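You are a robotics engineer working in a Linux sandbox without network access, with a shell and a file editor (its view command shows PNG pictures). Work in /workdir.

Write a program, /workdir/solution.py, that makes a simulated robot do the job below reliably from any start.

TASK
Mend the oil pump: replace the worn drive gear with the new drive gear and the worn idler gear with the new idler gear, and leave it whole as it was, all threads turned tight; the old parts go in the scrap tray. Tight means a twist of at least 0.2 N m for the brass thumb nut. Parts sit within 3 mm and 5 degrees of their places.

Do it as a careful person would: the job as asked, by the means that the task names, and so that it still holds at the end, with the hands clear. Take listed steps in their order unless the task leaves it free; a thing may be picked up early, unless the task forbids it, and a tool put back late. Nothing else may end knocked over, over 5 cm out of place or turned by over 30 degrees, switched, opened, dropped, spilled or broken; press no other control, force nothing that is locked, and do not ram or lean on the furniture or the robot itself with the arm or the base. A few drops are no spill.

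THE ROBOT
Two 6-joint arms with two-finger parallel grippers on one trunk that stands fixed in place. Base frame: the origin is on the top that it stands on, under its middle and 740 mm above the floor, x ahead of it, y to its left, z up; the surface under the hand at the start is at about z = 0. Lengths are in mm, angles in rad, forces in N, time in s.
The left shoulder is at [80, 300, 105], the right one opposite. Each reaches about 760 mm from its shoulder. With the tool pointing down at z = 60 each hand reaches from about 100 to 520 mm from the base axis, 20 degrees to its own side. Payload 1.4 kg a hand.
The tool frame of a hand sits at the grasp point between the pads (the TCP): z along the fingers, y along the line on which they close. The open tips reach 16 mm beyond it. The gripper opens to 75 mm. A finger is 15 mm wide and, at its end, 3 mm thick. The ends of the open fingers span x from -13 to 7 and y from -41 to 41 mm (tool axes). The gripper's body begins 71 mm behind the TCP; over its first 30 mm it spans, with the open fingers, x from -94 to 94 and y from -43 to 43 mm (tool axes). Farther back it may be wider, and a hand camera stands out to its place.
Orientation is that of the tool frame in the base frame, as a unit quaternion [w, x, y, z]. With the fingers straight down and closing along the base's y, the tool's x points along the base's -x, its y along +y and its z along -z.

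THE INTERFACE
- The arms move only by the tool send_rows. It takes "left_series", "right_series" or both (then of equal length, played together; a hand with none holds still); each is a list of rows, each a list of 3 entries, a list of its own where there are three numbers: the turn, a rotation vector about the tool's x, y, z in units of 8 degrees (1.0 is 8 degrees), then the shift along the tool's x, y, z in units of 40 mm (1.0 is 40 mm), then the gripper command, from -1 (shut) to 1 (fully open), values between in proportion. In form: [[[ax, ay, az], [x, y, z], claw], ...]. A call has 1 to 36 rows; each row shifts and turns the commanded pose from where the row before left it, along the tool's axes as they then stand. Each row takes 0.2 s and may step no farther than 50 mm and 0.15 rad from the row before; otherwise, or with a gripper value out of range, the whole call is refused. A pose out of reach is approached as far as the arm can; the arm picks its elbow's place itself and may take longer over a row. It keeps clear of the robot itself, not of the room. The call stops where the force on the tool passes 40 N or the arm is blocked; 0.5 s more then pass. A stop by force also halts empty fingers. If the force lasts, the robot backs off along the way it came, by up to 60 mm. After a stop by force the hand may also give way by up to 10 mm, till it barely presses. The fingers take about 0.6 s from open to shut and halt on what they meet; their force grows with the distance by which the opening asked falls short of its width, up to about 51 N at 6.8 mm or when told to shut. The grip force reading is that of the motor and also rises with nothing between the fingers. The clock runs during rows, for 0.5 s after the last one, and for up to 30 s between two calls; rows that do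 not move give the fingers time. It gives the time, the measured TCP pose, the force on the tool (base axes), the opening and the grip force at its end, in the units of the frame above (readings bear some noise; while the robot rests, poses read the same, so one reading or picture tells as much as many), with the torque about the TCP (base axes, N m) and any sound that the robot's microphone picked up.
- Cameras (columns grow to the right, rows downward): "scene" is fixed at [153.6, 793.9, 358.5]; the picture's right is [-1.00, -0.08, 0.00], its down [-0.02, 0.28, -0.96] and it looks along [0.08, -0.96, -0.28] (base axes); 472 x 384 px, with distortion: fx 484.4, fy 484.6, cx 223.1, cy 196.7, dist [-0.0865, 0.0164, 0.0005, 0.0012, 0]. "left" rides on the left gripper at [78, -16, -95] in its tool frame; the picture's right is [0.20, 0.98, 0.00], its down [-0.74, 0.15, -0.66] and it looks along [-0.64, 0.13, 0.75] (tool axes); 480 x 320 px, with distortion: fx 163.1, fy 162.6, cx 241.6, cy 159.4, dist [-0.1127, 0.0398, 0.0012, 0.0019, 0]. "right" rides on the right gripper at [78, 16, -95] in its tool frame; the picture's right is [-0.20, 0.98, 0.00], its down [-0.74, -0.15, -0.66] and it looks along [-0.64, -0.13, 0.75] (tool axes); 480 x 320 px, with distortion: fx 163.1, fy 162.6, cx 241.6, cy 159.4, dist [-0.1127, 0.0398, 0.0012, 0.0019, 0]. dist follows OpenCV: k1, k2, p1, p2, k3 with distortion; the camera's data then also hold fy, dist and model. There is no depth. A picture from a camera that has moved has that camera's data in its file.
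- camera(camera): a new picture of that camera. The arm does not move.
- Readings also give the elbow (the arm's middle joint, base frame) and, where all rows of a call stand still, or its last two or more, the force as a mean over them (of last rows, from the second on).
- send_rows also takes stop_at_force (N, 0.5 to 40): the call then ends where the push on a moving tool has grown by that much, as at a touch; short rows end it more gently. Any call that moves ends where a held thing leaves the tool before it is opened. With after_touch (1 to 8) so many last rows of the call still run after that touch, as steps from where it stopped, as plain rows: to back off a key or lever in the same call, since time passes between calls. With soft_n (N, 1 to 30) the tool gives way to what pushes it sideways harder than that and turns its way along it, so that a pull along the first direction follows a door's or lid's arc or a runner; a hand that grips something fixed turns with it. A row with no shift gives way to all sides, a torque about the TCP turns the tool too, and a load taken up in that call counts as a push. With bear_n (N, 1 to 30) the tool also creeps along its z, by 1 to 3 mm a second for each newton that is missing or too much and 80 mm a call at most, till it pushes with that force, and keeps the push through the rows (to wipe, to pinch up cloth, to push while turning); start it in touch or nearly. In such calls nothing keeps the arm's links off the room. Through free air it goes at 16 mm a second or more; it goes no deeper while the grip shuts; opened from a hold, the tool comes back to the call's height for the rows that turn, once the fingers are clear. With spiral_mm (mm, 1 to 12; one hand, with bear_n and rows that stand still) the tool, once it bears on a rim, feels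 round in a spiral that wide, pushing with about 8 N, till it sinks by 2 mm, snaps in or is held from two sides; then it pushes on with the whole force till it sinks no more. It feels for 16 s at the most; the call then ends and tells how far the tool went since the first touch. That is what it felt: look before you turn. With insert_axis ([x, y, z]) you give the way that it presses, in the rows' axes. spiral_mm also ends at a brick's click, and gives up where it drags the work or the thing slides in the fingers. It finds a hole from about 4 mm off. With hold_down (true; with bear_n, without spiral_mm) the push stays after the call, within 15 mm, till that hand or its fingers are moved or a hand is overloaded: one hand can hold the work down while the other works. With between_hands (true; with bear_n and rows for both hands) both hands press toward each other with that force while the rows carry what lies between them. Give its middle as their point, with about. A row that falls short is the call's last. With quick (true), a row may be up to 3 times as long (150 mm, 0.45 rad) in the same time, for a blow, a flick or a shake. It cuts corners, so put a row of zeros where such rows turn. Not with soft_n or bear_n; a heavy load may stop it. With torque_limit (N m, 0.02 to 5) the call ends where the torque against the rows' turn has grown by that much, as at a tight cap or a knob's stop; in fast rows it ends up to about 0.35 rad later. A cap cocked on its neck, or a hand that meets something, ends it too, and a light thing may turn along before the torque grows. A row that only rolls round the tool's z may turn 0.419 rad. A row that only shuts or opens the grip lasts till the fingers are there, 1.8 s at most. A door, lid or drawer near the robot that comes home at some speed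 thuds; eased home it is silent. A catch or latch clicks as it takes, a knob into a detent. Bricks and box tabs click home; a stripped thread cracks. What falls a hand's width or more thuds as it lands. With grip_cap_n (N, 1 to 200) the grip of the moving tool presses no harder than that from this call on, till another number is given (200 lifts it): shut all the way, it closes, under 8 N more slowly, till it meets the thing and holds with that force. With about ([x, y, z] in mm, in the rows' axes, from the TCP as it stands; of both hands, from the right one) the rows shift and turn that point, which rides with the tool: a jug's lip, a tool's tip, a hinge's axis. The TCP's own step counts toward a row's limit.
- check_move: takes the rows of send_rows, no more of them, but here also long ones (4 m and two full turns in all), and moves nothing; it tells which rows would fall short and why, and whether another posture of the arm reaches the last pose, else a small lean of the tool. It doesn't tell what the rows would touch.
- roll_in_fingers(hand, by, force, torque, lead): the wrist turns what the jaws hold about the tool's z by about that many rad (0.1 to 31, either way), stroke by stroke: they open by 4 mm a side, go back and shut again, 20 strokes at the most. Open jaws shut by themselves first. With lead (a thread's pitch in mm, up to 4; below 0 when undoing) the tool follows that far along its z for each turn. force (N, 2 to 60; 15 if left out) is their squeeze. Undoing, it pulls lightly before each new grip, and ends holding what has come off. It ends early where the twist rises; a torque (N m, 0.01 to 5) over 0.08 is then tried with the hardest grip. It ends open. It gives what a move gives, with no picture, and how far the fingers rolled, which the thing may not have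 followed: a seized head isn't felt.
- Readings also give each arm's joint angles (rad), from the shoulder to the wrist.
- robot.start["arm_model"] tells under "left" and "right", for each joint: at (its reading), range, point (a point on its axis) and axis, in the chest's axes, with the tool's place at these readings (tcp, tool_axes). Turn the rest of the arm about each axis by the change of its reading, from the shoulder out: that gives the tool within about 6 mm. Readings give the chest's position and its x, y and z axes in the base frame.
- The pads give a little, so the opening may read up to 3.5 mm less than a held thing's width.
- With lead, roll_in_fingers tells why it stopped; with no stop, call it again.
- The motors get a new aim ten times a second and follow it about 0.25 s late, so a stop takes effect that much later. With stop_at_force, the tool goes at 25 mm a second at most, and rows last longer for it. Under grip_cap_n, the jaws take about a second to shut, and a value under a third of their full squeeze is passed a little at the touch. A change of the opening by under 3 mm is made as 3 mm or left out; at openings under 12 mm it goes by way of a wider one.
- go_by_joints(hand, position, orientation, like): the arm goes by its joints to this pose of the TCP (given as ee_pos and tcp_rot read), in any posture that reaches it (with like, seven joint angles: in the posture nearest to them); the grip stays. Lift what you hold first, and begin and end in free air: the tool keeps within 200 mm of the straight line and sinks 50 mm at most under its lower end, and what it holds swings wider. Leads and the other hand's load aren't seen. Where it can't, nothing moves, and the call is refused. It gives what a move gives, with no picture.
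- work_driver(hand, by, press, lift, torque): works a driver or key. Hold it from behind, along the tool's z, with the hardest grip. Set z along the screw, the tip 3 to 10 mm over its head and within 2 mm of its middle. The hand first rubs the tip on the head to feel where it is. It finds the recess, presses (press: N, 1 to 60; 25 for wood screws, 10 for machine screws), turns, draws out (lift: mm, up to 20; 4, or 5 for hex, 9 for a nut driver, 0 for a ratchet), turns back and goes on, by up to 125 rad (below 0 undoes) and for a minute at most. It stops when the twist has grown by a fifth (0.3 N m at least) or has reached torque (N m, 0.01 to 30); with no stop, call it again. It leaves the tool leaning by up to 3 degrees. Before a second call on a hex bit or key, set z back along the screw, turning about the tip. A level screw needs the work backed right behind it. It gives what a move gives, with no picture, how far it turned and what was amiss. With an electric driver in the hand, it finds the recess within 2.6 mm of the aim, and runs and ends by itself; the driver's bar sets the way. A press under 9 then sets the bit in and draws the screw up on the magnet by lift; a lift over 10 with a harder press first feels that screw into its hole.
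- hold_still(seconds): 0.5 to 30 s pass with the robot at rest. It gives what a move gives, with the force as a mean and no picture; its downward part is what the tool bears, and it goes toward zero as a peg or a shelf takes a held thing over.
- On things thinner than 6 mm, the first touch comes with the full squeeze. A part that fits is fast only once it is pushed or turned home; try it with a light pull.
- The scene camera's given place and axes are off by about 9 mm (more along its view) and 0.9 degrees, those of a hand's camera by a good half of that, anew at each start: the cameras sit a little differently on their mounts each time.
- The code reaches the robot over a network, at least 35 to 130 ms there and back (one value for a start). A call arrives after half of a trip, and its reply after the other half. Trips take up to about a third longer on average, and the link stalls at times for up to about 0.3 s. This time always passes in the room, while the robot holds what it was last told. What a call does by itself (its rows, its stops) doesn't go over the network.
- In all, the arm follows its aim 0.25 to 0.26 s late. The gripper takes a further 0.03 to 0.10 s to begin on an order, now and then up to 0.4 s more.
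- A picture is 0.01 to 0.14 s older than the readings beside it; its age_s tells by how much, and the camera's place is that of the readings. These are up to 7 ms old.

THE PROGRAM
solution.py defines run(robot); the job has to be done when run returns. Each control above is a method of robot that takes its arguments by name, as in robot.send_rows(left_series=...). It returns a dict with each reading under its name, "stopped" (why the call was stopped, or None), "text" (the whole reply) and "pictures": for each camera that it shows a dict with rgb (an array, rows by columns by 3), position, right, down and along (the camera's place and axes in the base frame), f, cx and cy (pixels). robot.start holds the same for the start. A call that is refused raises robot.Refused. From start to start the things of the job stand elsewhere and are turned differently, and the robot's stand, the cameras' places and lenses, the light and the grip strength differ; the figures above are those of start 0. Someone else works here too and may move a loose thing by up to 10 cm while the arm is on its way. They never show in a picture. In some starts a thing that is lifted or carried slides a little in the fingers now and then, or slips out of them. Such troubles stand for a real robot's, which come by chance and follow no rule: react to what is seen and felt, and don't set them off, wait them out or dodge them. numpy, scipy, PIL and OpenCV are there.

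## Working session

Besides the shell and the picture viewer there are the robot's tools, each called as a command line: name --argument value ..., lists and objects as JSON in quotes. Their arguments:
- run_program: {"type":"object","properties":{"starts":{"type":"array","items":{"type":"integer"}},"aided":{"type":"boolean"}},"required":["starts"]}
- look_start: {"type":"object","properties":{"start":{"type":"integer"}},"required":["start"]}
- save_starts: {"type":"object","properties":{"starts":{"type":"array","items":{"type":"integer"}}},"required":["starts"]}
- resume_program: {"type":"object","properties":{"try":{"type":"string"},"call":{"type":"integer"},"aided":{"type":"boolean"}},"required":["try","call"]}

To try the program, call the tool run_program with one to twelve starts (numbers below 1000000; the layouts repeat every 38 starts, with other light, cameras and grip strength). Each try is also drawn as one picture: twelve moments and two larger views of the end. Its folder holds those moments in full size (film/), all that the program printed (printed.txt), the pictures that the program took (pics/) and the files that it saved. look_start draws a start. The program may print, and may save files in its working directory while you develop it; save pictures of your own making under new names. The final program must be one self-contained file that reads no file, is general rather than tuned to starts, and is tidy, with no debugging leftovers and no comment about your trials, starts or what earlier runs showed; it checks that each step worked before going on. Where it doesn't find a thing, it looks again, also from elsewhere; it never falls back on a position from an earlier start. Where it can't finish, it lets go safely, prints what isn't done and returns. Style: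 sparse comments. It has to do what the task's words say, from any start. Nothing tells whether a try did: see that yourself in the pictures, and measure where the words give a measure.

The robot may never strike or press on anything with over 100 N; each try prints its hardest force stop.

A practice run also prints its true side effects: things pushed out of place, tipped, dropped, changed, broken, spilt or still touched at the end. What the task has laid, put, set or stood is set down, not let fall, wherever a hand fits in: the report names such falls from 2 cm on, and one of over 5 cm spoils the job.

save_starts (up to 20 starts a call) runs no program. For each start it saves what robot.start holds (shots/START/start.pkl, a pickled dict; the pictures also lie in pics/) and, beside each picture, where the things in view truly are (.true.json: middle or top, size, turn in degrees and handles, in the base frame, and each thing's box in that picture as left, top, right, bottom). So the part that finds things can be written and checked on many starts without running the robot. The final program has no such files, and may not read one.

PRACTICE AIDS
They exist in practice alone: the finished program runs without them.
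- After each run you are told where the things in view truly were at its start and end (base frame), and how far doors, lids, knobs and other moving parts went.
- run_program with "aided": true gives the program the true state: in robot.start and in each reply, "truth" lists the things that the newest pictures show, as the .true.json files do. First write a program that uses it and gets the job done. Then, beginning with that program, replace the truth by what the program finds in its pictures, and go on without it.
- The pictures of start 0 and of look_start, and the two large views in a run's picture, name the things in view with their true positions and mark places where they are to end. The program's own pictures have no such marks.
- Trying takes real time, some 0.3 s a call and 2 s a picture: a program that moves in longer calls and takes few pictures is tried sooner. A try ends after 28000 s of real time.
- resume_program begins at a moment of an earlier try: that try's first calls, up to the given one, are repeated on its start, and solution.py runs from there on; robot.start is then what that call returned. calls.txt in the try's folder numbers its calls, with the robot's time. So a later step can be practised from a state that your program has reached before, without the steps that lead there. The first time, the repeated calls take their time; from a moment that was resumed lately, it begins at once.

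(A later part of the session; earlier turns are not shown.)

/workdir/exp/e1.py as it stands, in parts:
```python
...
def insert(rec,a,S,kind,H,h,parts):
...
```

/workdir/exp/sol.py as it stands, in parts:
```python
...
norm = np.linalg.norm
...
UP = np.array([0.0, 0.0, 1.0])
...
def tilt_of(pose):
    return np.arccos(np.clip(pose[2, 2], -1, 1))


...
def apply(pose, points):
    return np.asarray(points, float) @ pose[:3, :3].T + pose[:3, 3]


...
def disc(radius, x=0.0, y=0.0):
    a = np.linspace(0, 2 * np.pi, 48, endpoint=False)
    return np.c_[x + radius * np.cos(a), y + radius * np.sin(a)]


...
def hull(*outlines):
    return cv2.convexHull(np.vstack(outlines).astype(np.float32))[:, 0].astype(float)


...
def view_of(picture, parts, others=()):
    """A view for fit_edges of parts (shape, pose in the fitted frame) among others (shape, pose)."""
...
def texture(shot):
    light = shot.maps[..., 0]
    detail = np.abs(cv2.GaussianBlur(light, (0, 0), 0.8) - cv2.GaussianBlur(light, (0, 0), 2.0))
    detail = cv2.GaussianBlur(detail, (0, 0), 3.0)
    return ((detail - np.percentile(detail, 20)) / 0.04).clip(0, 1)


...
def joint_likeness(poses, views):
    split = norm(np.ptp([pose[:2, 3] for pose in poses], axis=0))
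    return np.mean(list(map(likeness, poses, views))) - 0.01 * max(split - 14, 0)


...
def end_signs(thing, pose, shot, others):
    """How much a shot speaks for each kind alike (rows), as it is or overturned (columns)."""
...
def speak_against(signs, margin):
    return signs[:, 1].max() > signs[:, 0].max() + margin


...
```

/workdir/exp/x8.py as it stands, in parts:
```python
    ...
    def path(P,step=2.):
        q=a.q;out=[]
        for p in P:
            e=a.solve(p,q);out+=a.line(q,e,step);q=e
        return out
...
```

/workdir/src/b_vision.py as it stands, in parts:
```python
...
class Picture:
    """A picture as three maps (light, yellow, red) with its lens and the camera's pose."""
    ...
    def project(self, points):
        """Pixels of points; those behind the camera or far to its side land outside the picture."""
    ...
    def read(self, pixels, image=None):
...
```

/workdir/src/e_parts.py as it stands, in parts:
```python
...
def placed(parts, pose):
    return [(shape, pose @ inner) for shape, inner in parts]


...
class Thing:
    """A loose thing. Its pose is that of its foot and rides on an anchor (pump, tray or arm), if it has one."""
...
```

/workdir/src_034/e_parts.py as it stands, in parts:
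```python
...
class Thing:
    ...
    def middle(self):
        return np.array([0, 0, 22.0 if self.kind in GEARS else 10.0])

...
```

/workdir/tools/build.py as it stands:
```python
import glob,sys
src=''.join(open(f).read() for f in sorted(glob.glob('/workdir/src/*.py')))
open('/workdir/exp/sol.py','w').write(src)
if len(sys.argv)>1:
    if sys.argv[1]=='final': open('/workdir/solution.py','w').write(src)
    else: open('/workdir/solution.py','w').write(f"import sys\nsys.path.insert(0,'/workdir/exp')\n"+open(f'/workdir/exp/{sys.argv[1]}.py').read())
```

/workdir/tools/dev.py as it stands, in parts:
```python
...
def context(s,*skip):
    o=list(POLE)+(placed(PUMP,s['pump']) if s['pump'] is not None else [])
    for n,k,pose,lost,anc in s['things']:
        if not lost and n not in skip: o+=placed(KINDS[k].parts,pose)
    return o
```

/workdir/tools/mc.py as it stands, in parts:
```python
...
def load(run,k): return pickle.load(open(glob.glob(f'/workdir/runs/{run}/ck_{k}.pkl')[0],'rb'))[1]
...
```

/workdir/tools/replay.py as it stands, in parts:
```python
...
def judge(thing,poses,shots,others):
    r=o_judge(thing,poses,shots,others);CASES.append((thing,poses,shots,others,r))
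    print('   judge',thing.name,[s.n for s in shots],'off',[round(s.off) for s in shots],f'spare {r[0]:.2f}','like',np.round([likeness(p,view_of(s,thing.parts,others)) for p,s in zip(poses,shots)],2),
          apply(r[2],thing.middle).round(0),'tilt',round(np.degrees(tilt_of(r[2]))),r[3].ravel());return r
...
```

```bash
cd /workdir; ps aux | grep gearcases | head; ls -la cases | tail -5; cat tools/dev.py; cat tools/replay.py; cat /tmp/r1.py /tmp/r2.py /tmp/r6.py
```

```text
agent    14478  0.0  0.0   4320  2676 ?        S    23:12   0:00 grep gearcases
-rw-r--r--  1 agent agent 1386978 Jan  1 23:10 038_start21_98.pkl
-rw-r--r--  1 agent agent 1387329 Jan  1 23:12 038_start6_102.pkl
-rw-r--r--  1 agent agent 1387287 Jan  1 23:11 038_start6_24.pkl
-rw-r--r--  1 agent agent 1387329 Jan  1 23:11 038_start6_95.pkl
-rw-r--r--  1 agent agent 1387287 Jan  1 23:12 038_start9_24.pkl
import sys;sys.path.insert(0,'/workdir/tools')
import vt,pickle,glob,json
from vt import sheet,load,zoom,qR,ortho,circ
for f in sorted(glob.glob('/workdir/src/*.py')): exec(compile(open(f).read(),f,'exec'))
np.set_printoptions(precision=2,suppress=True,linewidth=190)
DEG=np.array([1,1,1,57.296,57.296,57.296])
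sys.path.insert(0,'/workdir/exp')
def data(run): return pickle.load(open(glob.glob(f'/workdir/runs/{run}*/data.pkl')[0] if 'start' not in run else glob.glob(f'/workdir/runs/{run}/data.pkl')[0],'rb'))
def pic_of(s):
    p=Picture(dict(s['raw'],rgb=s['rgb']),s['pose'].copy());p.rgb=s['rgb'];p.hand=[(Finger if getattr(a,'__name__','')=='Finger' else a,b) for a,b in s['hand']];return p
def crop(s,centre,r=60,k=3,pts=()):
    p=pic_of(s);c=p.project(centre)
    c=np.clip(c,[r,r],p.size-r)
    return zoom(dict(rgb=p.rgb),(c[0]-r,c[1]-r,c[0]+r,c[1]+r),k,[(p.project(P),col) for P,col in pts])
class _R:
    def __init__(s,st): s.start=st
def survey(run):
    import sol
    d=data(run);old,T=pickle.load(open(glob.glob(f'/workdir/runs/{run}/arms.pkl')[0],'rb'))
    arms={}
    for s,o in old.items():
        a=Arm.__new__(Arm);a.__dict__.update(o.__dict__);c=Chain.__new__(Chain);c.__dict__.update(o.chain.__dict__);a.chain=c;arms[s]=a
    shots=[]
    for s in d['shots']:
        a=arms[s['side']];a.q,a.width=s['q'],s['width']
        p=Shot(dict(s['raw'],rgb=s['rgb']),s['pose']).taken(a);o=arms['left' if s['side']=='right' else 'right']
        p.robot=np.vstack([a.links(a.q),o.links(o.solve(pointing([250 if o.side=='right' else 200,o.chain.foot[1],160],0,-.1)))]);shots.append(p)
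    return arms,shots,{k[0]:v for k,v in T.items()}
RUNS=sorted(p.split('/')[-1] for p in glob.glob('/workdir/runs/02[89]_*'))
def ready(run):
    arms,shots,T=survey(run)
    for p in shots: p.free=p.uncovered(np.vstack([p.robot,carried(p.tool,hand_balls(p.width))]))
    S=survey_pump(list(arms.values()),shots)
    return arms,shots,T,S
def top(a,lo,hi,marks=(),k=2):
    im=np.nan_to_num((a-lo)/(hi-lo)).clip(0,1)*255
    im=np.dstack([im]*3) if im.ndim==2 else im
    im=cv2.resize(im.astype(np.uint8),None,fx=k,fy=k,interpolation=cv2.INTER_NEAREST)
    for (x,y),col in marks: cv2.circle(im,(int(((y-BENCH[0,0,1])/CELL+.5)*k),int(((x-BENCH[0,0,0])/CELL+.5)*k)),7*k,col,1)
    return np.ascontiguousarray(im[::-1,::-1])
def overlay(s,parts,pose,others=(),r=36,k=5,both=True):
    p=pic_of(s);e=view_of(p,parts,others)[1](pose).moved(pose);px,n=e.in_picture(p);a=agreement(p,px,n)
    c=p.project(apply(pose,np.vstack([q.cloud for q,_ in parts]).mean(0)));c=np.clip(c,[r,r],p.size-r).astype(int);box=(c[0]-r,c[1]-r,c[0]+r,c[1]+r)
    d=dict(rgb=(255*(p.rgb/255.)**.7).astype(np.uint8))
    o=zoom(d,box,k,[(px[a>.3],(0,255,0)),(px[a<=.3],(255,0,0))])
    return np.hstack([zoom(d,box,k),o]) if both else o
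def context(s,*skip):
    o=list(POLE)+(placed(PUMP,s['pump']) if s['pump'] is not None else [])
    for n,k,pose,lost,anc in s['things']:
        if not lost and n not in skip: o+=placed(KINDS[k].parts,pose)
    return o
"""Offline replay of an unaided try: ideal moves, the recorded picture nearest to each look."""
from dev import *
import dev
class Fake:
    Refused=RuntimeError
    def __init__(s,run):
        s.start=pickle.load(open(f"/workdir/shots/{run.split('start')[1]}/start.pkl",'rb'));s.pics=[];s.cursor=0;s.lo,s.hi=0,1e9
        for f in sorted(glob.glob(f'/workdir/runs/{run}/pics/*.json'),key=lambda f:int(f.split('/')[-1].split('_')[0])):
            n,side=f.split('/')[-1][:-5].split('_')[:2]
            if int(n) and side in SIDES:
                j=json.load(open(f));j['rgb']=cv2.imread(f[:-5]+'.png')[...,::-1]
                u,_,v=np.linalg.svd(np.array([j['right'],j['down'],j['along']]).T);s.pics.append((int(n),side,j,frame(j['position'],u@v)))
def send(a,steps,spare=2,**k):
    for x in steps:
        if np.isscalar(x): a.opening=a.width=x
        else: a.q=a.goal
    a.reply=dict(a.reply,stopped=None);return True
def shot_of(a,i):
    n,side,j,pose=a.robot.pics[i];shot=Shot(j);shot.rgb=j['rgb'];shot.n=n
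    want=shot.pose@inv(a.given_mount);a.q=a.chain.solve(want,a.q if norm(gap(a.chain.pose(a.q),want)[3:])<.6 else None,-0.1);return shot.taken(a)
def look(a):
    r=a.robot;want=a.chain.pose(a.q)@a.given_mount
    d=[norm(gap(want,p)*[1,1,1,150,150,150])+(abs(i-r.cursor)>0)*6+min(abs(i-r.cursor),20)*.2+1e6*(side!=a.side or not r.lo<=n<=r.hi) for i,(n,side,j,p) in enumerate(r.pics)]
    i=int(np.argmin(d));r.cursor=i+1;shot=shot_of(a,i);shot.off=d[i];return shot
Arm.send,Arm.look,Arm.relax=send,look,lambda a:None
def crop_of(p,P,r=45,k=3,edges=None):
    c=np.clip(p.project(P),r,p.size-r).astype(int);box=(c[0]-r,c[1]-r,c[0]+r,c[1]+r);pts=[]
    if edges is not None and len(edges):
        px,n=edges.in_picture(p);a=agreement(p,px,n);pts=[(px[a>.3],(0,255,0)),(px[a<=.3],(255,0,0))]
    return zoom(dict(rgb=(255*(p.rgb/255.)**.7).astype(np.uint8)),box,k,pts)
def save(rows,name='a'):
    w=max(len(r) for r in rows);cv2.imwrite(f'/workdir/view/{name}.png',np.vstack([np.hstack(r+[0*r[0]]*(w-len(r))) for r in rows])[...,::-1])
CASES=[]
o_judge,o_id=dev.judge,Finding.identify
def judge(thing,poses,shots,others):
    r=o_judge(thing,poses,shots,others);CASES.append((thing,poses,shots,others,r))
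    print('   judge',thing.name,[s.n for s in shots],'off',[round(s.off) for s in shots],f'spare {r[0]:.2f}','like',np.round([likeness(p,view_of(s,thing.parts,others)) for p,s in zip(poses,shots)],2),
          apply(r[2],thing.middle).round(0),'tilt',round(np.degrees(tilt_of(r[2]))),r[3].ravel());return r
dev.judge=judge
def identify(j,wanted,place):
    print(' identify',place);return o_id(j,wanted,place)
Finding.identify=identify
import sys;sys.path.insert(0,'/workdir/tools')
from replay import *
j=Job(Fake(sys.argv[1]))
def stop(*a): raise Trouble('end')
j.find=stop
try: j.take_stock(None)
except Trouble as t: print(t)
print(j.survey.pose[:3,3],[(t.name,t.lost,t.place) for t in j.new])
pickle.dump((j,CASES),open(f'/tmp/{sys.argv[1]}.pkl','wb'))
import sys;sys.path.insert(0,'/workdir/tools')
from replay import *
import replay
j=Job(Fake(sys.argv[1]));P=np.array(list(map(float,sys.argv[2:4])))
of=j.find
def find(*w):
    j.robot.lo=100
    return of(*w)
j.find=find
oi=Finding.identify
def identify(j,wanted,place):
    if norm(place[:2]-P)>45: print(' skip',place);return []
    return oi(j,wanted,place)
Finding.identify=identify
try: j.take_stock(None)
except Trouble as t: print(t)
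print(j.survey.pose[:3,3],[(t.name,t.lost,t.place) for t in j.new])
del j.find
pickle.dump((j,CASES),open(f'/tmp/{sys.argv[1]}.pkl','wb'))
import sys;sys.path.insert(0,'/workdir/tools')
from replay import *
def parts(j,arm,q,balls,shapes):
    true, read = carried(arm.pose_at(q), balls), carried(arm.chain.pose(q), balls);other=j.other(arm);out=[(true[:, 2] - true[:, 3]).min(), clearance(true, shapes)]
    for body, near in ((arm.links(q - arm.errors, 3) + [0, 0, 0, 14], read[balls[:, 3] < 40]),(other.links(j.home(other)) + [0, 0, 0, 25],read[balls[:, 3] > 4]),(STAND, read[balls[:, 3] > 4])):
        out.append((cdist(near[:, :3], body[:, :3]) - near[:, 3:] - body[:, 3]).min())
    return np.round(out)
def ready(run):
    j=pickle.load(open(f'/tmp/{run}.pkl','rb'))
    for g in j.new: g.set(j.survey.pose@g.seat,j.survey)
    for g,x in zip(j.worn,(-30,30)): g.set(j.tray.pose@frame([x,0,4]),j.tray)
    j.robot.hi=1e9;return j
def at(j,n):
    i=next(i for i,p in enumerate(j.robot.pics) if p[0]==n);return shot_of(j.arms[SIDES.index(j.robot.pics[i][1])],i)
if __name__=='__main__':
    j=ready('048_start1022');c=j.cover
    j.nuts[0].set(upright([152,103,0]));j.nuts[1].set(upright([241,-209,0]));c.lose()
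    shots=[at(j,n) for n in (404,409,412)];c.set(recognise(c,np.array([194,-338,0.]),shots,j.shapes(),(0,),[])[-1]);print(c.pose[:3,3],np.degrees(yaw_of(c.pose)))
    arm=j.arms[1];print(arm.chain.foot,arm.chain.limits.round(2))
    for turn in (0,np.pi):
        for lean in (-.6,-.3,0,.2,.4,.6):
            g=Grasp(arm,turn,lean,BY_SIDES);t=c.tool(g,back=3);q=arm.solve(t)
            print(round(turn,1),lean,q.round(2),(gap(arm.pose_at(q),t)*DEG).round(1),parts(j,arm,q,hand_balls(OPEN),j.shapes(c)),round(j.grasp_cost(c,c.pose,g),1))
    j=ready('048_start1020');n=j.nuts[1];n.lose();arm=j.arms[0]
    s=at(j,665);print(s.tool[:3,3])
    shots=[at(j,p[0]) for p in j.robot.pics if 640<p[0]<660][-3:];print([s.n for s in shots])
    n.set(recognise(n,np.array([291,-156,0.]),shots,j.shapes(),ANY_TILT,[])[-1]);print(n.place,n.pose[:3,2])
    for k in (665,774,777,787,808):
        s=at(j,k);p=fit_resting(n.pose,view_of(s,NUT,j.shapes(n)),8).pose
        print(k,s.tool[:3,3].round(),parts(j,arm,arm.q,hand_balls(43),j.shapes(n)),apply(p,n.middle).round(),p[:3,2],round(likeness(p,view_of(s,NUT,j.shapes(n))),2))
```

```bash
cd /workdir; cat runs/048_start1020/printed.txt | cut -c1-200 | uniq -c; echo; cat runs/048_start1022/printed.txt | cut -c1-200 | uniq -c; sed -n 655,720p runs/048_start1020/calls.txt | cut -c1-200
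```

```text
      1 Trying to scrap the worn drive gear: the worn drive gear slipped out
      1 A thumb nut is tight: the twist reads 0.57 N m.
      2 Trying to screw a thumb nut tight: the thumb nut slipped out
      1 Trying to screw a thumb nut tight: the thumb nut needs another grasp
      9 Trying to screw a thumb nut tight: cannot bring the fingers round the thumb nut
     12 Trying to clear the hands: no free way for the left hand
      1 Not done: screw a thumb nut tight; see that the pump is whole

      1 Trying to scrap the worn idler gear: the worn idler gear slipped out
      1 Trying to put the cover on: the cover is not where it was
      1 Trying to put the cover on: the cover needs another grasp
      1 Trying to put the cover on: cannot reach the cover
      1 Trying to put the cover on: the cover needs another grasp
      1 Trying to put the cover on: cannot reach the cover
      1 Trying to put the cover on: the cover needs another grasp
      1 Trying to put the cover on: cannot reach the cover
      1 Trying to put the cover on: the cover needs another grasp
      1 Trying to put the cover on: cannot reach the cover
      1 Trying to put the cover on: the cover needs another grasp
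      1 Trying to put the cover on: cannot reach the cover
      1 Trying to put the cover on: the cover needs another grasp
      1 Not done: put the cover on; screw a thumb nut tight; screw a thumb nut tight; see that the pump is whole
655 1277.3 s send_rows
656 1278.1 s go_by_joints
657 1278.8 s send_rows
658 1279.6 s go_by_joints
659 1279.7 s camera
660 1281.8 s send_rows
661 1282.6 s send_rows
662 1283.4 s go_by_joints
663 1284.2 s send_rows
664 1285.0 s go_by_joints
665 1285.9 s send_rows
666 1286.7 s go_by_joints
667 1287.8 s send_rows
668 1288.6 s go_by_joints
669 1289.4 s send_rows
670 1290.2 s go_by_joints
671 1291.0 s send_rows
672 1291.7 s go_by_joints
673 1292.7 s send_rows
674 1293.5 s go_by_joints
675 1294.3 s send_rows
676 1295.0 s go_by_joints
677 1295.8 s send_rows
678 1296.6 s go_by_joints
679 1297.4 s send_rows
680 1298.2 s go_by_joints
681 1299.0 s send_rows
682 1299.8 s go_by_joints
683 1300.6 s send_rows
684 1301.4 s go_by_joints
685 1302.5 s send_rows
686 1303.4 s go_by_joints
687 1304.2 s send_rows
688 1305.0 s go_by_joints
689 1305.7 s send_rows
690 1306.5 s go_by_joints
691 1307.3 s send_rows
692 1308.1 s go_by_joints
693 1308.8 s send_rows
694 1309.6 s go_by_joints
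695 1310.4 s send_rows
696 1311.2 s go_by_joints
697 1312.0 s send_rows
698 1312.7 s go_by_joints
699 1313.5 s send_rows
700 1314.3 s go_by_joints
701 1315.0 s send_rows
702 1315.8 s go_by_joints
703 1316.6 s send_rows
704 1317.4 s go_by_joints
705 1318.2 s send_rows
706 1318.9 s go_by_joints
707 1319.7 s send_rows
708 1320.5 s go_by_joints
709 1320.5 s camera
710 1321.6 s send_rows
711 1324.4 s send_rows
712 1331.6 s send_rows
713 1332.4 s go_by_joints
714 1333.7 s send_rows
715 1334.7 s send_rows
716 1334.8 s camera
717 1335.6 s go_by_joints
718 1337.0 s send_rows
719 1337.0 s camera
720 1339.1 s send_rows
```

```bash
cd /workdir; time python3 /tmp/r6.py 2>&1 | tail -30; ls runs/048_start1020 runs/048_start1020/film
```

```text
[ 190.39 -335.26   -2.53] -149.17636257516156
[  60.1 -300.     0. ] [[-2.58 -1.54  0.03 -1.54  0.03 -2.06]
 [ 3.02  2.06  3.05  1.54  3.11  2.06]]
0 -0.6 [-0.65  0.31  2.2   1.2   1.41  0.37] [-0. -0.  0.  0.  0.  0.] [  3.  24.   3. 550.  51.] 2.6
0 -0.3 [-0.58  0.    2.35  1.06  1.49  0.49] [-0.  0.  0.  0.  0.  0.] [  3.  28.  -3. 510.  49.] inf
0 0 [-0.44 -0.31  2.5   0.95  1.62  0.64] [-0.  0.  0.  0.  0.  0.] [  3.  40.  -7. 473.  46.] inf
0 0.2 [-0.3  -0.51  2.59  0.91  1.76  0.77] [ 0. -0. -0. -0.  0. -0.] [  2.  40.  -9. 451.  43.] inf
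0 0.4 [-0.09 -0.67  2.67  0.91  1.94  0.95] [ 0. -0. -0. -0.  0. -0.] [  2.  40.  -2. 434.  30.] inf
0 0.6 [ 0.19 -0.76  2.73  0.95  2.18  1.2 ] [ 0.  0. -0. -0.  0. -0.] [  2.  40.  -8. 423.   6.] inf
3.1 -0.6 [ 0.91 -0.41  2.82  0.98  2.17 -1.08] [-0. -0.  0.  0.  0.  0.] [  3.  32. -23. 367. -15.] inf
3.1 -0.3 [ 0.49 -0.68  2.76  1.05  1.92 -1.58] [ 0.  0. -0. -0. -0. -0.] [  3.  40. -29. 415.   8.] inf
3.1 0 [ 0.03 -0.62  2.66  1.1   1.63 -2.03] [ 0.   0.  -0.   0.4 -0.   0.3] [  3.  40. -38. 455.  32.] inf
3.1 0.2 [-0.06 -0.46  2.58  1.13  1.57 -2.03] [ 0.   0.  -0.   7.  -0.9  5.1] [ -0.  40. -29. 469.  42.] inf
3.1 0.4 [-0.15 -0.31  2.5   1.18  1.51 -2.03] [ 0.   0.  -0.  13.5 -2.7  9.1] [ -3.  40. -15. 488.  48.] inf
3.1 0.6 [-0.22 -0.16  2.41  1.24  1.46 -2.03] [ 0.  -0.  -0.  19.9 -5.4 12.2] [ -7.  37.   1. 511.  54.] inf
[ 288.45 -155.17   45.  ]
[647, 652, 655]
[ 291.42 -153.75   15.81] [-0.99 -0.13  0.  ]
665 [ 288. -155.   45.] [ 14.  26. 198.  16.  11.] [ 291. -154.   15.] [-1.   -0.09 -0.01] 0.72
774 [ 269. -155.   61.] [ 35.  40. 189.   7.  27.] [ 291. -154.   15.] [-0.99 -0.12 -0.01] 0.68
777 [ 275. -156.   50.] [ 25.  35. 193.  12.  18.] [ 292. -154.   16.] [-1.   -0.1  -0.01] 0.7
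787 [ 284. -158.   43.] [ 14.  29. 203.  23.  14.] [ 292. -152.   15.] [-1.   -0.1  -0.01] 0.7
808 [ 284. -156.   45.] [ 14.  30. 204.  27.  15.] [ 291. -151.   14.] [-0.99 -0.11 -0.01] 0.71
runs/048_start1020:
calls.txt
film
film.png
pics
printed.txt
solution.py

runs/048_start1020/film:
00_0s.png
01_49s.png
02_109s.png
03_176s.png
04_282s.png
05_434s.png
06_682s.png
07_899s.png
08_1119s.png
09_1309s.png
10_1611s.png
11_1900s.png
real	0m9.850s
user	0m6.210s
sys	0m0.265s
```

```bash
cd /workdir; cat > solution.py <<'EOF'
import numpy as np
from scipy.spatial.transform import Rotation
def run(robot):
    s=robot.start;print(s['text'][:1500])
    w,x,y,z=s['left_tcp_rot'];R=Rotation.from_quat([x,y,z,w]).as_matrix()
    for name,v in (('down',[0,0,-4]),('x+',[4,0,0]),('x-',[-4,0,0]),('y+',[0,4,0]),('y-',[0,-4,0])):
        rows=[[[0,0,0],(R.T@v/40).tolist(),0.15]]*10
        print(name,robot.check_move(left_series=rows)['text'][:700])
    r=robot.send_rows(left_series=[[[0,0,0],(R.T@[0,0,-4]/40).tolist(),0.15]]*5);print(r['text'][:1500])
EOF
```

```text
(no output)
```

resume_program --try "048_start1020" --call 664

```text
start 1020: the program ran to its end; ended at 1287 s after 6 calls; force stops 0; side effects: none; picture: runs/050_start1020/film.png
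truly, at the start (base frame, mm): new drive gear middle [158.0, 193.0, 34.0], turned 39.0 degrees; new idler gear middle [94.0, 11.0, 25.0], turned -41.0 degrees; pump cover middle [220.0, 0.0, 79.0], turned -90.0 degrees; brass thumb nut middle [220.0, 62.0, 95.0], turned -90.0 degrees; brass thumb nut middle [220.0, -62.0, 95.0], turned -90.0 degrees; worn drive gear middle [220.0, 16.0, 69.0], turned -90.0 degrees; scrap tray top [241.0, -330.0, 4.0], turned -105.0 degrees; scrap tray middle [241.0, -330.0, 15.0], turned -105.0 degrees; leaflet middle [527.0, -113.0, 133.0], turned -78.0 degrees
truly, at the end (base frame, mm): pump cover middle [220.0, 0.0, 79.0], turned -90.0 degrees; worn drive gear middle [221.0, -356.0, 38.0], turned -169.0 degrees; worn idler gear middle [266.0, -306.0, 29.0], turned -73.0 degrees; scrap tray top [241.0, -330.0, 4.0], turned -105.0 degrees; scrap tray middle [241.0, -330.0, 15.0], turned -105.0 degrees; leaflet middle [527.0, -113.0, 133.0], turned -78.0 degrees; exhaust valve box middle [-40.0, -400.0, 14.0], turned -96.0 degrees
time_s: 1285.0
left_ee_pos: [279.0, -173.7, 45.0]
left_tcp_rot: [0.009, 0.914, 0.015, 0.405]
left_force: [0.2, -0.7, 0.4]
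left_torque: [0.03, -0.04, 0.02]
left_width: 42.9
left_grip_force: 0.0
left_joint angles: [1.431, 0.895, 0.0, 1.208, 0.88, 2.393, -1.745]
left_elbow: [91.1, 75.9, 270.0]
right_ee_pos: [189.4, -428.2, 169.8]
right_tcp_rot: [0.002, 0.381, 0.925, -0.001]
right_force: [-0.3, -0.4, 0.1]
right_torque: [-0.01, 0.02, -0.01]
right_width: 74.5
right_grip_force: 0.0
right_joint angles: [-0.782, -0.166, 0.0, 1.798, 1.504, 1.571, 0.0]
right_elbow: [43.0, -284.0, 364.8]
chest position: [0.1, 0.0, 105.1]
chest axes: [[1.0, 0.0, 0.0], [0.0, 1.0, 0.0], [0.0, 0.0, 1.0]]
down left hand would fall short: row 6, 7, 8, 9, 10 (row 6: the arm would meet the other arm; short by 3.0 mm and 0.0 rad; no clear posture reaches the last pose from here; it does with the tool turned by [-0.122, -0.192, -0.122] rad about the base axes)
x+ every row is in reach
x- left hand would fall short: row 4, 5, 6, 7, 8, 9, 10 (row 4: the arm would meet the other arm; short by 4.0 mm and 0.0 rad; no clear posture reaches the last pose from here; it does with the tool turned by [-0.122, -0.192, -0.122] rad about the base axes)
y+ every row is in reach
y- left hand would fall short: row 7, 8, 9, 10 (row 7: the arm would meet the other arm; short by 3.0 mm and 0.0 rad; no clear posture reaches the last pose from here; it does with the tool turned by [-0.175, -0.017, -0.192] rad about the base axes)
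time_s: 1287.0
left_ee_pos: [278.4, -175.4, 44.8]
left_tcp_rot: [0.014, 0.914, 0.017, 0.405]
left_force: [-0.2, -1.2, 4.0]
left_torque: [0.17, 0.43, 0.04]
left_width: 42.9
left_grip_force: 0.1
left_joint angles: [1.435, 0.897, 0.0, 1.21, 0.871, 2.393, -1.744]
left_elbow: [91.1, 75.9, 270.0]
left hand out of reach, approached as far as the arm can: row 5 (row 5: the arm would meet the other arm; short by 4.0 mm and 0.0 rad)
right_ee_pos: [189.4, -428.3, 169.8]
right_tcp_rot: [0.002, 0.381, 0.925, -0.001]
right_force: [-1.2, 0.1, 0.0]
right_torque: [0.03, 0.02, -0.02]
right_width: 74.5
right_grip_force: 0.0
right_joint angles: [-0.782, -0.164, 0.0, 1.798, 1.504, 1.571, 0.0]
right_elbow: [43.0, -284.0, 364.8]
left joints allow a turn about the tool's z of: [0.175, 0.0]
chest position: [0.1, 0.0, 105.1]
chest axes: [[1.0, 0.0, 0.0], [0.0, 1.0, 0.0], [0.0, 0.0, 1.0]]
```

```bash
cd /workdir; python3 tools/build.py final; cmp solution.py exp/final_047.py && echo same; ls cases | wc -l; ps aux | grep -c "gearcases.py"; cat tools/mc.py; cat tools/ed.py
```

```text
same
219
1
"""mc.py RUN step kind n seed: how often the planner finds a first move for a randomly dropped thing."""
import sys;sys.path.insert(0,'/workdir/exp')
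import sol,harness,pickle,glob,time
from sol import *
np.set_printoptions(precision=1,suppress=True,linewidth=190)
class Stop(Exception): pass
Shape.hollows=[]
def load(run,k): return pickle.load(open(glob.glob(f'/workdir/runs/{run}/ck_{k}.pkl')[0],'rb'))[1]
def fresh(j):
    for t in j.things:
        vars(t).update(KINDS[t.kind]._asdict());t.failed=[];t.dots=np.c_[t.cloud,0*t.cloud[:,0]]
    return j
def sample(j,t,rng):
    lev=j.levels()
    while True:
        p=j.survey.pose[:3,3]+np.r_[rng.normal(0,110,2),0];cell=tuple(((p-BENCH[0,0])[:2]/CELL).round().astype(int))
        if p[0]<30 or norm(p[:2]-j.survey.pose[:2,3])>260: continue
        tilt=rng.choice({'nut':[0,90,180],'drive':[90,90,120],'idler':[90,90,38],'cover':[0]}[t.kind])
        pose=t.resting(np.r_[p[:2],lev[cell]],spin(rng.uniform(0,6.28))@rot([0,rad(tilt),0]))
        pts=np.c_[apply(pose,t.cloud),np.zeros(len(t.cloud))]
        if lev[cell]<20 and clearance(pts,j.shapes(t))>-.5 and min(a.reach(p) for a in j.arms)>90 and clearance(pts,[(s,at@frame(-20*np.array([1,0,0]))) for s,at in j.fixtures[1:]])>0: return pose,tilt
def plan(j,t,step):
    "Plays the planning with perfect moves; returns the moves."
    moves=[]
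    def take(s,thing,g):
        moves.append(f'{g.arm.side[0]}{g.hold.width:.0f}/{g.lean}/{g.roll}/{g.rise}');thing.origin=thing.pose;thing.hold=g.hold
        thing.anchor,thing.local=g.arm,inv(thing.tool(g))@thing.pose
        if sys._getframe(1).f_code.co_name=='fetch': raise Stop
        return g.arm
    def put(s,arm,pose,anchor=None):
        thing=s.held_by(arm)
        if pose is None: raise Trouble('no place')
        tilt=np.degrees(tilt_of(pose));moves.append(f'->{tilt:.0f}')
        if tilt<30: pose=upright(pose[:3,3]*[1,1,0],yaw_of(pose))
        thing.set(pose)
    Handling.take,Handling.put=take,put
    try: step(t)
    except Stop: return True,moves
    except Trouble as e: return False,moves+[str(e)]
if __name__=='__main__':
    run,k,n=sys.argv[1],int(sys.argv[2]),int(sys.argv[3]);rng=np.random.default_rng(int(sys.argv[4]) if len(sys.argv)>4 else 0)
    ok=0;t0=time.time()
    for i in range(n):
        j=fresh(load(run,k));_,step,t=j.steps()[k]
        pose,tilt=sample(j,t,rng);t.set(pose);p=t.place
        r,moves=plan(j,t,step);ok+=r
        if not r or '-v' in sys.argv: print(run[9:],t.name,p,tilt,round(np.degrees(np.arctan2(*pose[1::-1,2]))),r,*moves)
    print(run,t.name,ok,'of',n,f'{(time.time()-t0)/n:.0f}s each')
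def sub(p,a,b,n=1):
    p='/workdir/'+p;s=open(p).read();assert s.count(a)>=1,(p,a);open(p,'w').write(s.replace(a,b) if n==0 else s.replace(a,b,n))
def between(p,a,b,new):
    p='/workdir/'+p;s=open(p).read();i=s.index(a);j=s.index(b,i) if b else len(s);open(p,'w').write(s[:i]+new+s[j:])
```

```bash
cd /workdir; cat > /tmp/feat.py <<'EOF'
import sys;sys.path.insert(0,'/workdir/tools')
from dev import *
def case(f):
    (name,kind,state),poses,raws,things,pump,T=pickle.load(open(f,'rb'))
    shots=[]
    for raw,pose,hand in raws:
        p=Picture(raw,pose.copy());p.rgb=raw['rgb'];p.hand=[(Finger if getattr(a,'__name__','')=='Finger' else a,b) for a,b in hand];shots.append(p)
    th=Thing(name,kind,grey if state=='new' else rusty);others=context(dict(things=things,pump=pump))
    return th,poses,shots,others,T
if __name__=='__main__':
    fs=sorted(glob.glob('/workdir/cases/*.pkl'))
    th,poses,shots,others,T=case(fs[0]);print(T)
    n=0
    for f in fs:
        th,poses,shots,others,T=case(f);c=apply(poses[-1],th.middle)
        d=min([norm(np.array(t['centre'][:2])-c[:2]) for t in T.values()],default=999)
        n+=d<25
    print(n,len(fs))
EOF
python3 /tmp/feat.py
```

```text
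{'new drive gear': {'name': 'new drive gear', 'centre': [125.0, 30.0, 19.0], 'size': [38.0, 36.0, 68.0], 'yaw': 7.0, 'tilt': 90, 'foot_top_z': [-6.0, 43.0]}, 'new idler gear': {'name': 'new idler gear', 'centre': [112.0, -80.0, 25.0], 'size': [38.0, 36.0, 49.0], 'yaw': -165.0, 'tilt': 0, 'foot_top_z': [0.0, 49.0]}}
68 219
```

```bash
cd /workdir; cat > /tmp/feat2.py <<'EOF'
import sys;sys.path.insert(0,'/tmp')
from feat import *
def mask_of(shot,shapes):
    m=np.zeros(shot.maps.shape[:2],np.uint8)
    for shape,pose in shapes:
        for side,*ends in shape.solids:
            px=shot.project(apply(pose,np.vstack([side.points+z*UP for z in ends])))
            px=px[(px>-900).all(1)]
            if len(px)>2: cv2.fillConvexPoly(m,hull(px.clip(-2000,2000)).round().astype(np.int32),1)
    return m
def feats(th,poses,shots,others):
    r=judge(th,poses,shots,others)
    signs=sum(end_signs(th,p,s,others) for p,s in zip(poses,shots))
    if speak_against(signs,.1): poses=list(map(th.overturned,poses));signs=signs[:,::-1]
    like=joint_likeness(poses,[view_of(s,th.parts,others) for s in shots])
    ins,ring,ins2,ring2,dark=[],[],[],[],[]
    for p,s in zip(poses,shots):
        m=mask_of(s,placed(th.parts,p));d=cv2.distanceTransform(1-m,cv2.DIST_L2,5);k=s.focal[0]/norm(s.eye-p[:3,3])
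        o=mask_of(s,others)
        R=(d>2+1.5*k)&(d<2+10*k)&(o==0)
        g=norm(s.grain,axis=2)
        if m.sum()<20: continue
        ins.append(g[m>0].mean());ring.append(g[R].mean() if R.sum()>20 else np.nan)
        t=texture(s);ins2.append(t[m>0].mean());ring2.append(t[R].mean() if R.sum()>20 else np.nan)
    core=np.c_[disc(9)[::4],np.full(12,th.middle[2])]
    hue=np.mean([s.read(s.project(apply(p,core)),th.hue(s)) for p,s in zip(poses,shots)])
    return dict(spare=r[0],like=like,own=signs[int(th.kind=='idler'),0],best=signs.max(),ins=np.mean(ins),ring=np.nanmean(ring),ins2=np.mean(ins2),ring2=np.nanmean(ring2),hue=hue,tilt=np.degrees(tilt_of(poses[-1])),poses=poses)
if __name__=='__main__':
    out=[]
    for f in sorted(glob.glob('/workdir/cases/*.pkl'))[int(sys.argv[1])::2]:
        th,poses,shots,others,T=case(f);c=apply(poses[-1],th.middle)
        F=feats(th,poses,shots,others)
        t=min(T.values(),key=lambda t:norm(np.array(t['centre'][:2])-c[:2]),default=None)
        F.update(f=f,name=th.name,d=999 if t is None else norm(np.array(t['centre'][:2])-c[:2]),ttilt=None if t is None else t['tilt'],tname=None if t is None else t['name'],c=c);out.append(F)
    pickle.dump(out,open(f'/tmp/F{sys.argv[1]}.pkl','wb'))
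EOF
(python3 -W ignore /tmp/feat2.py 0 & python3 -W ignore /tmp/feat2.py 1; wait); cat > /tmp/show.py <<'EOF'
import pickle,numpy as np
F=pickle.load(open('/tmp/F0.pkl','rb'))+pickle.load(open('/tmp/F1.pkl','rb'))
def line(r): return f"{r['f'][15:-4]:18s} {r['name'][:9]:9s} d{r['d']:4.0f} t{r['tilt']:4.0f}/{r['ttilt']} {'same' if r['tname']==r['name'] else 'oth '} sp {r['spare']:5.2f} like {r['like']:.2f} own {r['own']:5.2f} in {r['ins']:.2f} ring {r['ring']:.2f} tin {r['ins2']:.2f} tring {r['ring2']:.2f} hue {r['hue']:.2f}"
if __name__=='__main__':
  print('TRUE')
  for r in sorted([r for r in F if r['d']<25 and r['ttilt']>10],key=lambda r:r['like']): print(line(r))
  print('FALSE')
  for r in sorted([r for r in F if r['d']>=25],key=lambda r:-r['like'])[:28]: print(line(r))
EOF
python3 /tmp/show.py
```

```text
TRUE
037_start13_91     new idler d   5 t  71/130 same sp -0.12 like 0.31 own -0.07 in 0.85 ring 0.35 tin 0.95 tring 0.18 hue 0.70
040_start18_125    new drive d   9 t  91/90 same sp -0.06 like 0.31 own  0.24 in 0.86 ring 0.41 tin 0.95 tring 0.19 hue 0.99
040_start9_196     new idler d  15 t  90/90 same sp -0.06 like 0.32 own  0.09 in 0.82 ring 0.36 tin 0.95 tring 0.20 hue 0.97
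040_start9_126     new drive d  10 t  89/90 same sp -0.03 like 0.33 own  0.30 in 0.82 ring 0.48 tin 0.96 tring 0.26 hue 0.93
042_start37_54     new drive d  11 t  91/90 same sp -0.04 like 0.35 own  0.18 in 0.82 ring 0.40 tin 0.96 tring 0.30 hue 1.00
040_start9_214     new idler d  18 t  89/90 same sp  0.00 like 0.36 own  0.13 in 0.80 ring 0.33 tin 0.98 tring 0.17 hue 1.00
042_start37_27     new drive d  10 t  88/90 same sp -0.02 like 0.36 own  0.24 in 0.84 ring 0.39 tin 0.98 tring 0.27 hue 1.00
037_start13_141    new idler d   5 t  88/90 same sp  0.06 like 0.37 own  0.26 in 0.80 ring 0.33 tin 0.88 tring 0.12 hue 1.00
040_start9_184     new idler d  11 t  89/90 same sp  0.00 like 0.37 own  0.09 in 0.80 ring 0.34 tin 0.94 tring 0.17 hue 0.97
045_start88_24     new drive d  11 t  91/90 same sp  0.06 like 0.38 own  0.45 in 0.80 ring 0.42 tin 0.95 tring 0.16 hue 1.00
045_start76_104    new drive d  11 t  91/90 same sp  0.01 like 0.38 own  0.24 in 0.86 ring 0.34 tin 0.99 tring 0.23 hue 0.99
042_start37_60     new drive d   6 t  91/90 same sp  0.05 like 0.38 own  0.40 in 0.86 ring 0.40 tin 0.99 tring 0.27 hue 1.00
040_start18_168    new idler d   3 t  90/90 same sp  0.08 like 0.39 own  0.20 in 0.87 ring 0.37 tin 0.94 tring 0.18 hue 1.00
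037_start13_119    new idler d   7 t 129/130 same sp  0.08 like 0.39 own  0.27 in 0.84 ring 0.30 tin 0.94 tring 0.12 hue 0.71
040_start18_128    new drive d   9 t  89/90 same sp  0.08 like 0.39 own  0.60 in 0.88 ring 0.43 tin 0.98 tring 0.22 hue 0.99
038_start9_126     new idler d  13 t  91/90 same sp  0.09 like 0.40 own  0.23 in 0.83 ring 0.44 tin 0.97 tring 0.40 hue 0.99
040_start9_90      worn idle d  17 t  91/91 same sp  0.06 like 0.40 own  0.15 in 0.81 ring 0.41 tin 0.95 tring 0.32 hue 0.99
042_start74_75     new idler d   5 t  37/39 same sp -0.06 like 0.40 own -0.00 in 0.69 ring 0.33 tin 0.76 tring 0.11 hue 1.00
045_start88_33     new drive d   9 t  89/90 same sp  0.09 like 0.40 own  0.55 in 0.79 ring 0.40 tin 0.95 tring 0.18 hue 1.00
037_start14_88     new idler d   9 t  91/90 same sp  0.09 like 0.40 own  0.20 in 0.82 ring 0.41 tin 0.89 tring 0.17 hue 1.00
046_start87_81     new idler d   5 t  39/39 same sp  0.04 like 0.41 own  0.11 in 0.84 ring 0.36 tin 0.93 tring 0.26 hue 0.93
040_start18_158    new idler d   3 t  90/90 same sp  0.10 like 0.41 own  0.24 in 0.85 ring 0.38 tin 0.92 tring 0.20 hue 1.00
041_start33_67     worn idle d   4 t  43/43 same sp  0.10 like 0.41 own  0.31 in 0.77 ring 0.31 tin 0.92 tring 0.44 hue 0.98
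042_start74_111    new idler d   5 t  38/39 same sp -0.01 like 0.42 own -0.04 in 0.68 ring 0.32 tin 0.77 tring 0.11 hue 1.00
040_start18_108    worn idle d   6 t  84/84 same sp  0.11 like 0.42 own  0.37 in 0.84 ring 0.20 tin 0.99 tring 0.31 hue 1.00
040_start9_157     new idler d  14 t  41/39 same sp  0.11 like 0.42 own  0.19 in 0.89 ring 0.50 tin 0.97 tring 0.40 hue 0.87
042_start74_108    new idler d   6 t  39/39 same sp -0.00 like 0.43 own -0.12 in 0.75 ring 0.33 tin 0.89 tring 0.15 hue 0.99
038_start18_214    worn driv d   4 t  89/90 same sp  0.13 like 0.44 own  0.60 in 0.85 ring 0.52 tin 0.97 tring 0.53 hue 1.00
040_start9_135     new drive d   9 t  88/90 same sp  0.10 like 0.44 own  0.35 in 0.81 ring 0.46 tin 0.97 tring 0.31 hue 0.93
038_start18_221    worn driv d   3 t  90/90 same sp  0.13 like 0.44 own  0.65 in 0.85 ring 0.53 tin 0.96 tring 0.54 hue 1.00
038_start18_242    worn driv d   3 t  90/90 same sp  0.14 like 0.45 own  0.67 in 0.84 ring 0.53 tin 0.97 tring 0.53 hue 1.00
038_start18_235    worn driv d   3 t  89/90 same sp  0.14 like 0.45 own  0.74 in 0.84 ring 0.54 tin 0.96 tring 0.56 hue 1.00
044_start70_6      new drive d   3 t  96/90 same sp  0.12 like 0.45 own  0.44 in 0.88 ring 0.36 tin 0.97 tring 0.23 hue 0.94
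045_start76_24     new drive d  10 t  90/90 same sp  0.14 like 0.45 own  0.58 in 0.85 ring 0.31 tin 0.97 tring 0.17 hue 0.99
046_start79_68     worn idle d   8 t  90/90 same sp  0.14 like 0.45 own  0.38 in 0.73 ring 0.41 tin 0.92 tring 0.34 hue 0.99
045_start76_93     new drive d  14 t  89/90 same sp  0.13 like 0.45 own  0.43 in 0.86 ring 0.34 tin 0.99 tring 0.20 hue 0.99
040_start9_129     new drive d  11 t  42/39 oth  sp -0.08 like 0.45 own -0.10 in 0.73 ring 0.37 tin 0.87 tring 0.22 hue 0.92
045_start76_78     new drive d   8 t  90/90 same sp  0.13 like 0.46 own  0.41 in 0.86 ring 0.35 tin 0.98 tring 0.22 hue 0.99
038_start18_207    worn driv d   4 t  89/90 same sp  0.15 like 0.46 own  0.60 in 0.86 ring 0.52 tin 0.97 tring 0.49 hue 1.00
046_start82_66     worn idle d   8 t  89/90 same sp  0.15 like 0.46 own  0.48 in 0.75 ring 0.44 tin 0.84 tring 0.33 hue 0.99
038_start18_228    worn driv d   2 t  89/90 same sp  0.15 like 0.46 own  0.67 in 0.85 ring 0.54 tin 0.97 tring 0.53 hue 0.99
045_start88_82     new drive d  21 t  88/90 same sp  0.15 like 0.46 own  0.61 in 0.82 ring 0.34 tin 0.96 tring 0.15 hue 1.00
040_start9_167     new idler d  13 t  42/39 same sp  0.09 like 0.46 own  0.10 in 0.79 ring 0.37 tin 0.95 tring 0.25 hue 0.92
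045_start76_107    new drive d   9 t  90/90 same sp  0.15 like 0.47 own  0.46 in 0.87 ring 0.38 tin 0.99 tring 0.29 hue 0.99
042_start74_133    new idler d   6 t  39/39 same sp  0.04 like 0.47 own -0.06 in 0.72 ring 0.33 tin 0.85 tring 0.11 hue 1.00
037_start13_131    new idler d   4 t 130/130 same sp  0.16 like 0.47 own  0.32 in 0.80 ring 0.32 tin 0.92 tring 0.14 hue 0.82
042_start70_129    new drive d   3 t  91/90 same sp  0.17 like 0.48 own  0.67 in 0.85 ring 0.38 tin 0.97 tring 0.23 hue 0.91
042_start70_108    new drive d   3 t  89/90 same sp  0.17 like 0.48 own  0.55 in 0.83 ring 0.39 tin 0.94 tring 0.22 hue 0.86
038_start6_102     worn driv d  16 t  90/90 same sp  0.18 like 0.49 own  0.71 in 0.79 ring 0.48 tin 0.89 tring 0.44 hue 0.99
038_start9_87      worn driv d  25 t  90/90 same sp  0.18 like 0.49 own  0.90 in 0.82 ring 0.62 tin 0.84 tring 0.53 hue 0.92
042_start70_84     new drive d   2 t  90/90 same sp  0.18 like 0.49 own  0.72 in 0.85 ring 0.38 tin 0.96 tring 0.19 hue 0.84
038_start6_109     worn driv d  16 t  89/90 same sp  0.18 like 0.49 own  0.81 in 0.80 ring 0.48 tin 0.89 tring 0.44 hue 0.99
042_start70_122    new drive d   3 t  89/90 same sp  0.19 like 0.50 own  0.61 in 0.84 ring 0.38 tin 0.96 tring 0.20 hue 0.88
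040_start9_71      worn driv d  19 t  90/90 same sp  0.19 like 0.50 own  0.49 in 0.79 ring 0.54 tin 0.82 tring 0.43 hue 1.00
042_start70_101    new drive d   3 t  88/90 same sp  0.19 like 0.50 own  0.61 in 0.84 ring 0.37 tin 0.96 tring 0.20 hue 0.87
035_start12_24     new drive d  14 t  92/90 same sp  0.19 like 0.50 own  0.75 in 0.89 ring 0.38 tin 0.99 tring 0.30 hue 0.94
042_start70_115    new drive d   3 t  88/90 same sp  0.19 like 0.50 own  0.67 in 0.84 ring 0.37 tin 0.96 tring 0.19 hue 0.89
041_start36_59     worn driv d  11 t  56/58 same sp  0.20 like 0.51 own  0.80 in 0.80 ring 0.52 tin 0.84 tring 0.49 hue 1.00
042_start70_94     new drive d   3 t  88/90 same sp  0.20 like 0.51 own  0.58 in 0.84 ring 0.39 tin 0.95 tring 0.21 hue 0.89
038_start6_95      worn driv d  19 t  90/90 same sp  0.21 like 0.52 own  0.85 in 0.81 ring 0.48 tin 0.90 tring 0.41 hue 0.97
042_start34_76     new idler d   3 t  39/39 same sp  0.22 like 0.53 own  0.26 in 0.86 ring 0.35 tin 0.97 tring 0.21 hue 0.99
044_start70_21     new drive d   6 t  90/90 same sp  0.24 like 0.55 own  0.68 in 0.85 ring 0.49 tin 0.99 tring 0.33 hue 0.96
040_start18_89     worn driv d   5 t  91/90 same sp  0.34 like 0.65 own  1.09 in 0.81 ring 0.46 tin 0.96 tring 0.39 hue 1.00
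FALSE
038_start6_118     worn driv d 999 t  89/None oth  sp  0.17 like 0.48 own  0.71 in 0.78 ring 0.48 tin 0.87 tring 0.45 hue 1.00
040_start9_93      worn idle d  25 t  90/90 oth  sp -0.04 like 0.41 own  0.14 in 0.83 ring 0.63 tin 0.83 tring 0.67 hue 1.00
040_start9_96      worn idle d  26 t  91/90 oth  sp -0.11 like 0.38 own  0.06 in 0.82 ring 0.64 tin 0.80 tring 0.56 hue 1.00
038_start21_83     worn driv d 999 t  90/None oth  sp  0.04 like 0.35 own  0.55 in 0.73 ring 0.26 tin 0.91 tring 0.33 hue 1.00
038_start21_146    worn driv d 999 t  89/None oth  sp  0.04 like 0.35 own  0.54 in 0.73 ring 0.28 tin 0.91 tring 0.36 hue 0.98
038_start21_116    worn driv d 999 t  33/None oth  sp -0.52 like 0.34 own  0.02 in 0.68 ring 0.47 tin 0.77 tring 0.52 hue 0.00
038_start21_245    worn driv d 999 t  89/None oth  sp  0.03 like 0.34 own  0.62 in 0.70 ring 0.28 tin 0.88 tring 0.30 hue 0.99
037_start11_81     new drive d 678 t  89/0 oth  sp -0.03 like 0.34 own  0.27 in 0.79 ring 0.56 tin 0.94 tring 0.47 hue 1.00
038_start21_98     worn driv d 999 t  89/None oth  sp  0.03 like 0.34 own  0.63 in 0.70 ring 0.30 tin 0.87 tring 0.31 hue 0.99
042_start37_57     new drive d 603 t  90/0 oth  sp -0.08 like 0.34 own  0.05 in 0.81 ring 0.63 tin 0.96 tring 0.52 hue 1.00
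038_start21_113    worn driv d 999 t  90/None oth  sp -0.00 like 0.33 own  0.44 in 0.72 ring 0.27 tin 0.90 tring 0.35 hue 1.00
040_start9_232     new idler d  57 t  91/0 oth  sp -0.34 like 0.31 own -0.17 in 0.79 ring 0.77 tin 0.72 tring 0.47 hue 0.26
039_start11_89     new drive d 346 t  48/0 oth  sp -0.08 like 0.31 own  0.16 in 0.72 ring 0.61 tin 0.96 tring 0.67 hue 0.95
039_start11_21     new drive d 343 t  47/0 oth  sp -0.07 like 0.30 own  0.25 in 0.73 ring 0.57 tin 0.96 tring 0.62 hue 0.94
039_start11_114    new drive d 347 t  48/0 oth  sp -0.10 like 0.29 own  0.16 in 0.73 ring 0.60 tin 0.95 tring 0.65 hue 0.90
045_start85_30     new idler d 580 t  86/0 same sp -0.24 like 0.29 own -0.24 in 0.76 ring 0.46 tin 0.84 tring 0.40 hue 1.00
038_start21_131    worn driv d 999 t  90/None oth  sp -0.02 like 0.29 own  0.56 in 0.69 ring 0.30 tin 0.86 tring 0.29 hue 0.97
040_start18_180    new idler d  26 t  93/0 oth  sp -0.15 like 0.28 own -0.22 in 0.56 ring nan tin 0.51 tring nan hue 0.85
037_start11_54     new drive d 679 t  93/0 oth  sp -0.12 like 0.28 own  0.14 in 0.80 ring 0.56 tin 0.93 tring 0.44 hue 1.00
040_start9_193     new idler d 228 t  99/90 same sp -0.23 like 0.28 own -0.24 in 0.34 ring 0.26 tin 0.37 tring 0.28 hue 0.97
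038_start21_188    worn driv d 999 t  71/None oth  sp -0.55 like 0.27 own -0.13 in 0.72 ring 0.44 tin 0.84 tring 0.48 hue 0.00
042_start37_36     new drive d 603 t  86/0 oth  sp -0.17 like 0.26 own -0.10 in 0.79 ring 0.54 tin 0.93 tring 0.51 hue 1.00
039_start11_86     new drive d 349 t  44/0 oth  sp -0.17 like 0.26 own -0.00 in 0.73 ring 0.57 tin 0.95 tring 0.63 hue 0.91
039_start11_146    new drive d 235 t  54/0 oth  sp -0.28 like 0.26 own  0.25 in 0.76 ring 0.65 tin 0.93 tring 0.85 hue 0.37
046_start89_27     new drive d 649 t  88/0 same sp -0.17 like 0.26 own -0.04 in 0.64 ring 0.43 tin 0.83 tring 0.49 hue 1.00
040_start18_171    new idler d  50 t  91/0 oth  sp -0.37 like 0.26 own  0.04 in 0.77 ring 0.57 tin 0.81 tring 0.41 hue 0.46
042_start74_81     new idler d  62 t 136/0 oth  sp -0.30 like 0.26 own -0.11 in 0.72 ring 0.57 tin 0.74 tring 0.48 hue 0.65
041_start36_24     new idler d 680 t  88/0 oth  sp -0.17 like 0.26 own -0.43 in 0.76 ring 0.43 tin 0.91 tring 0.42 hue 1.00
```

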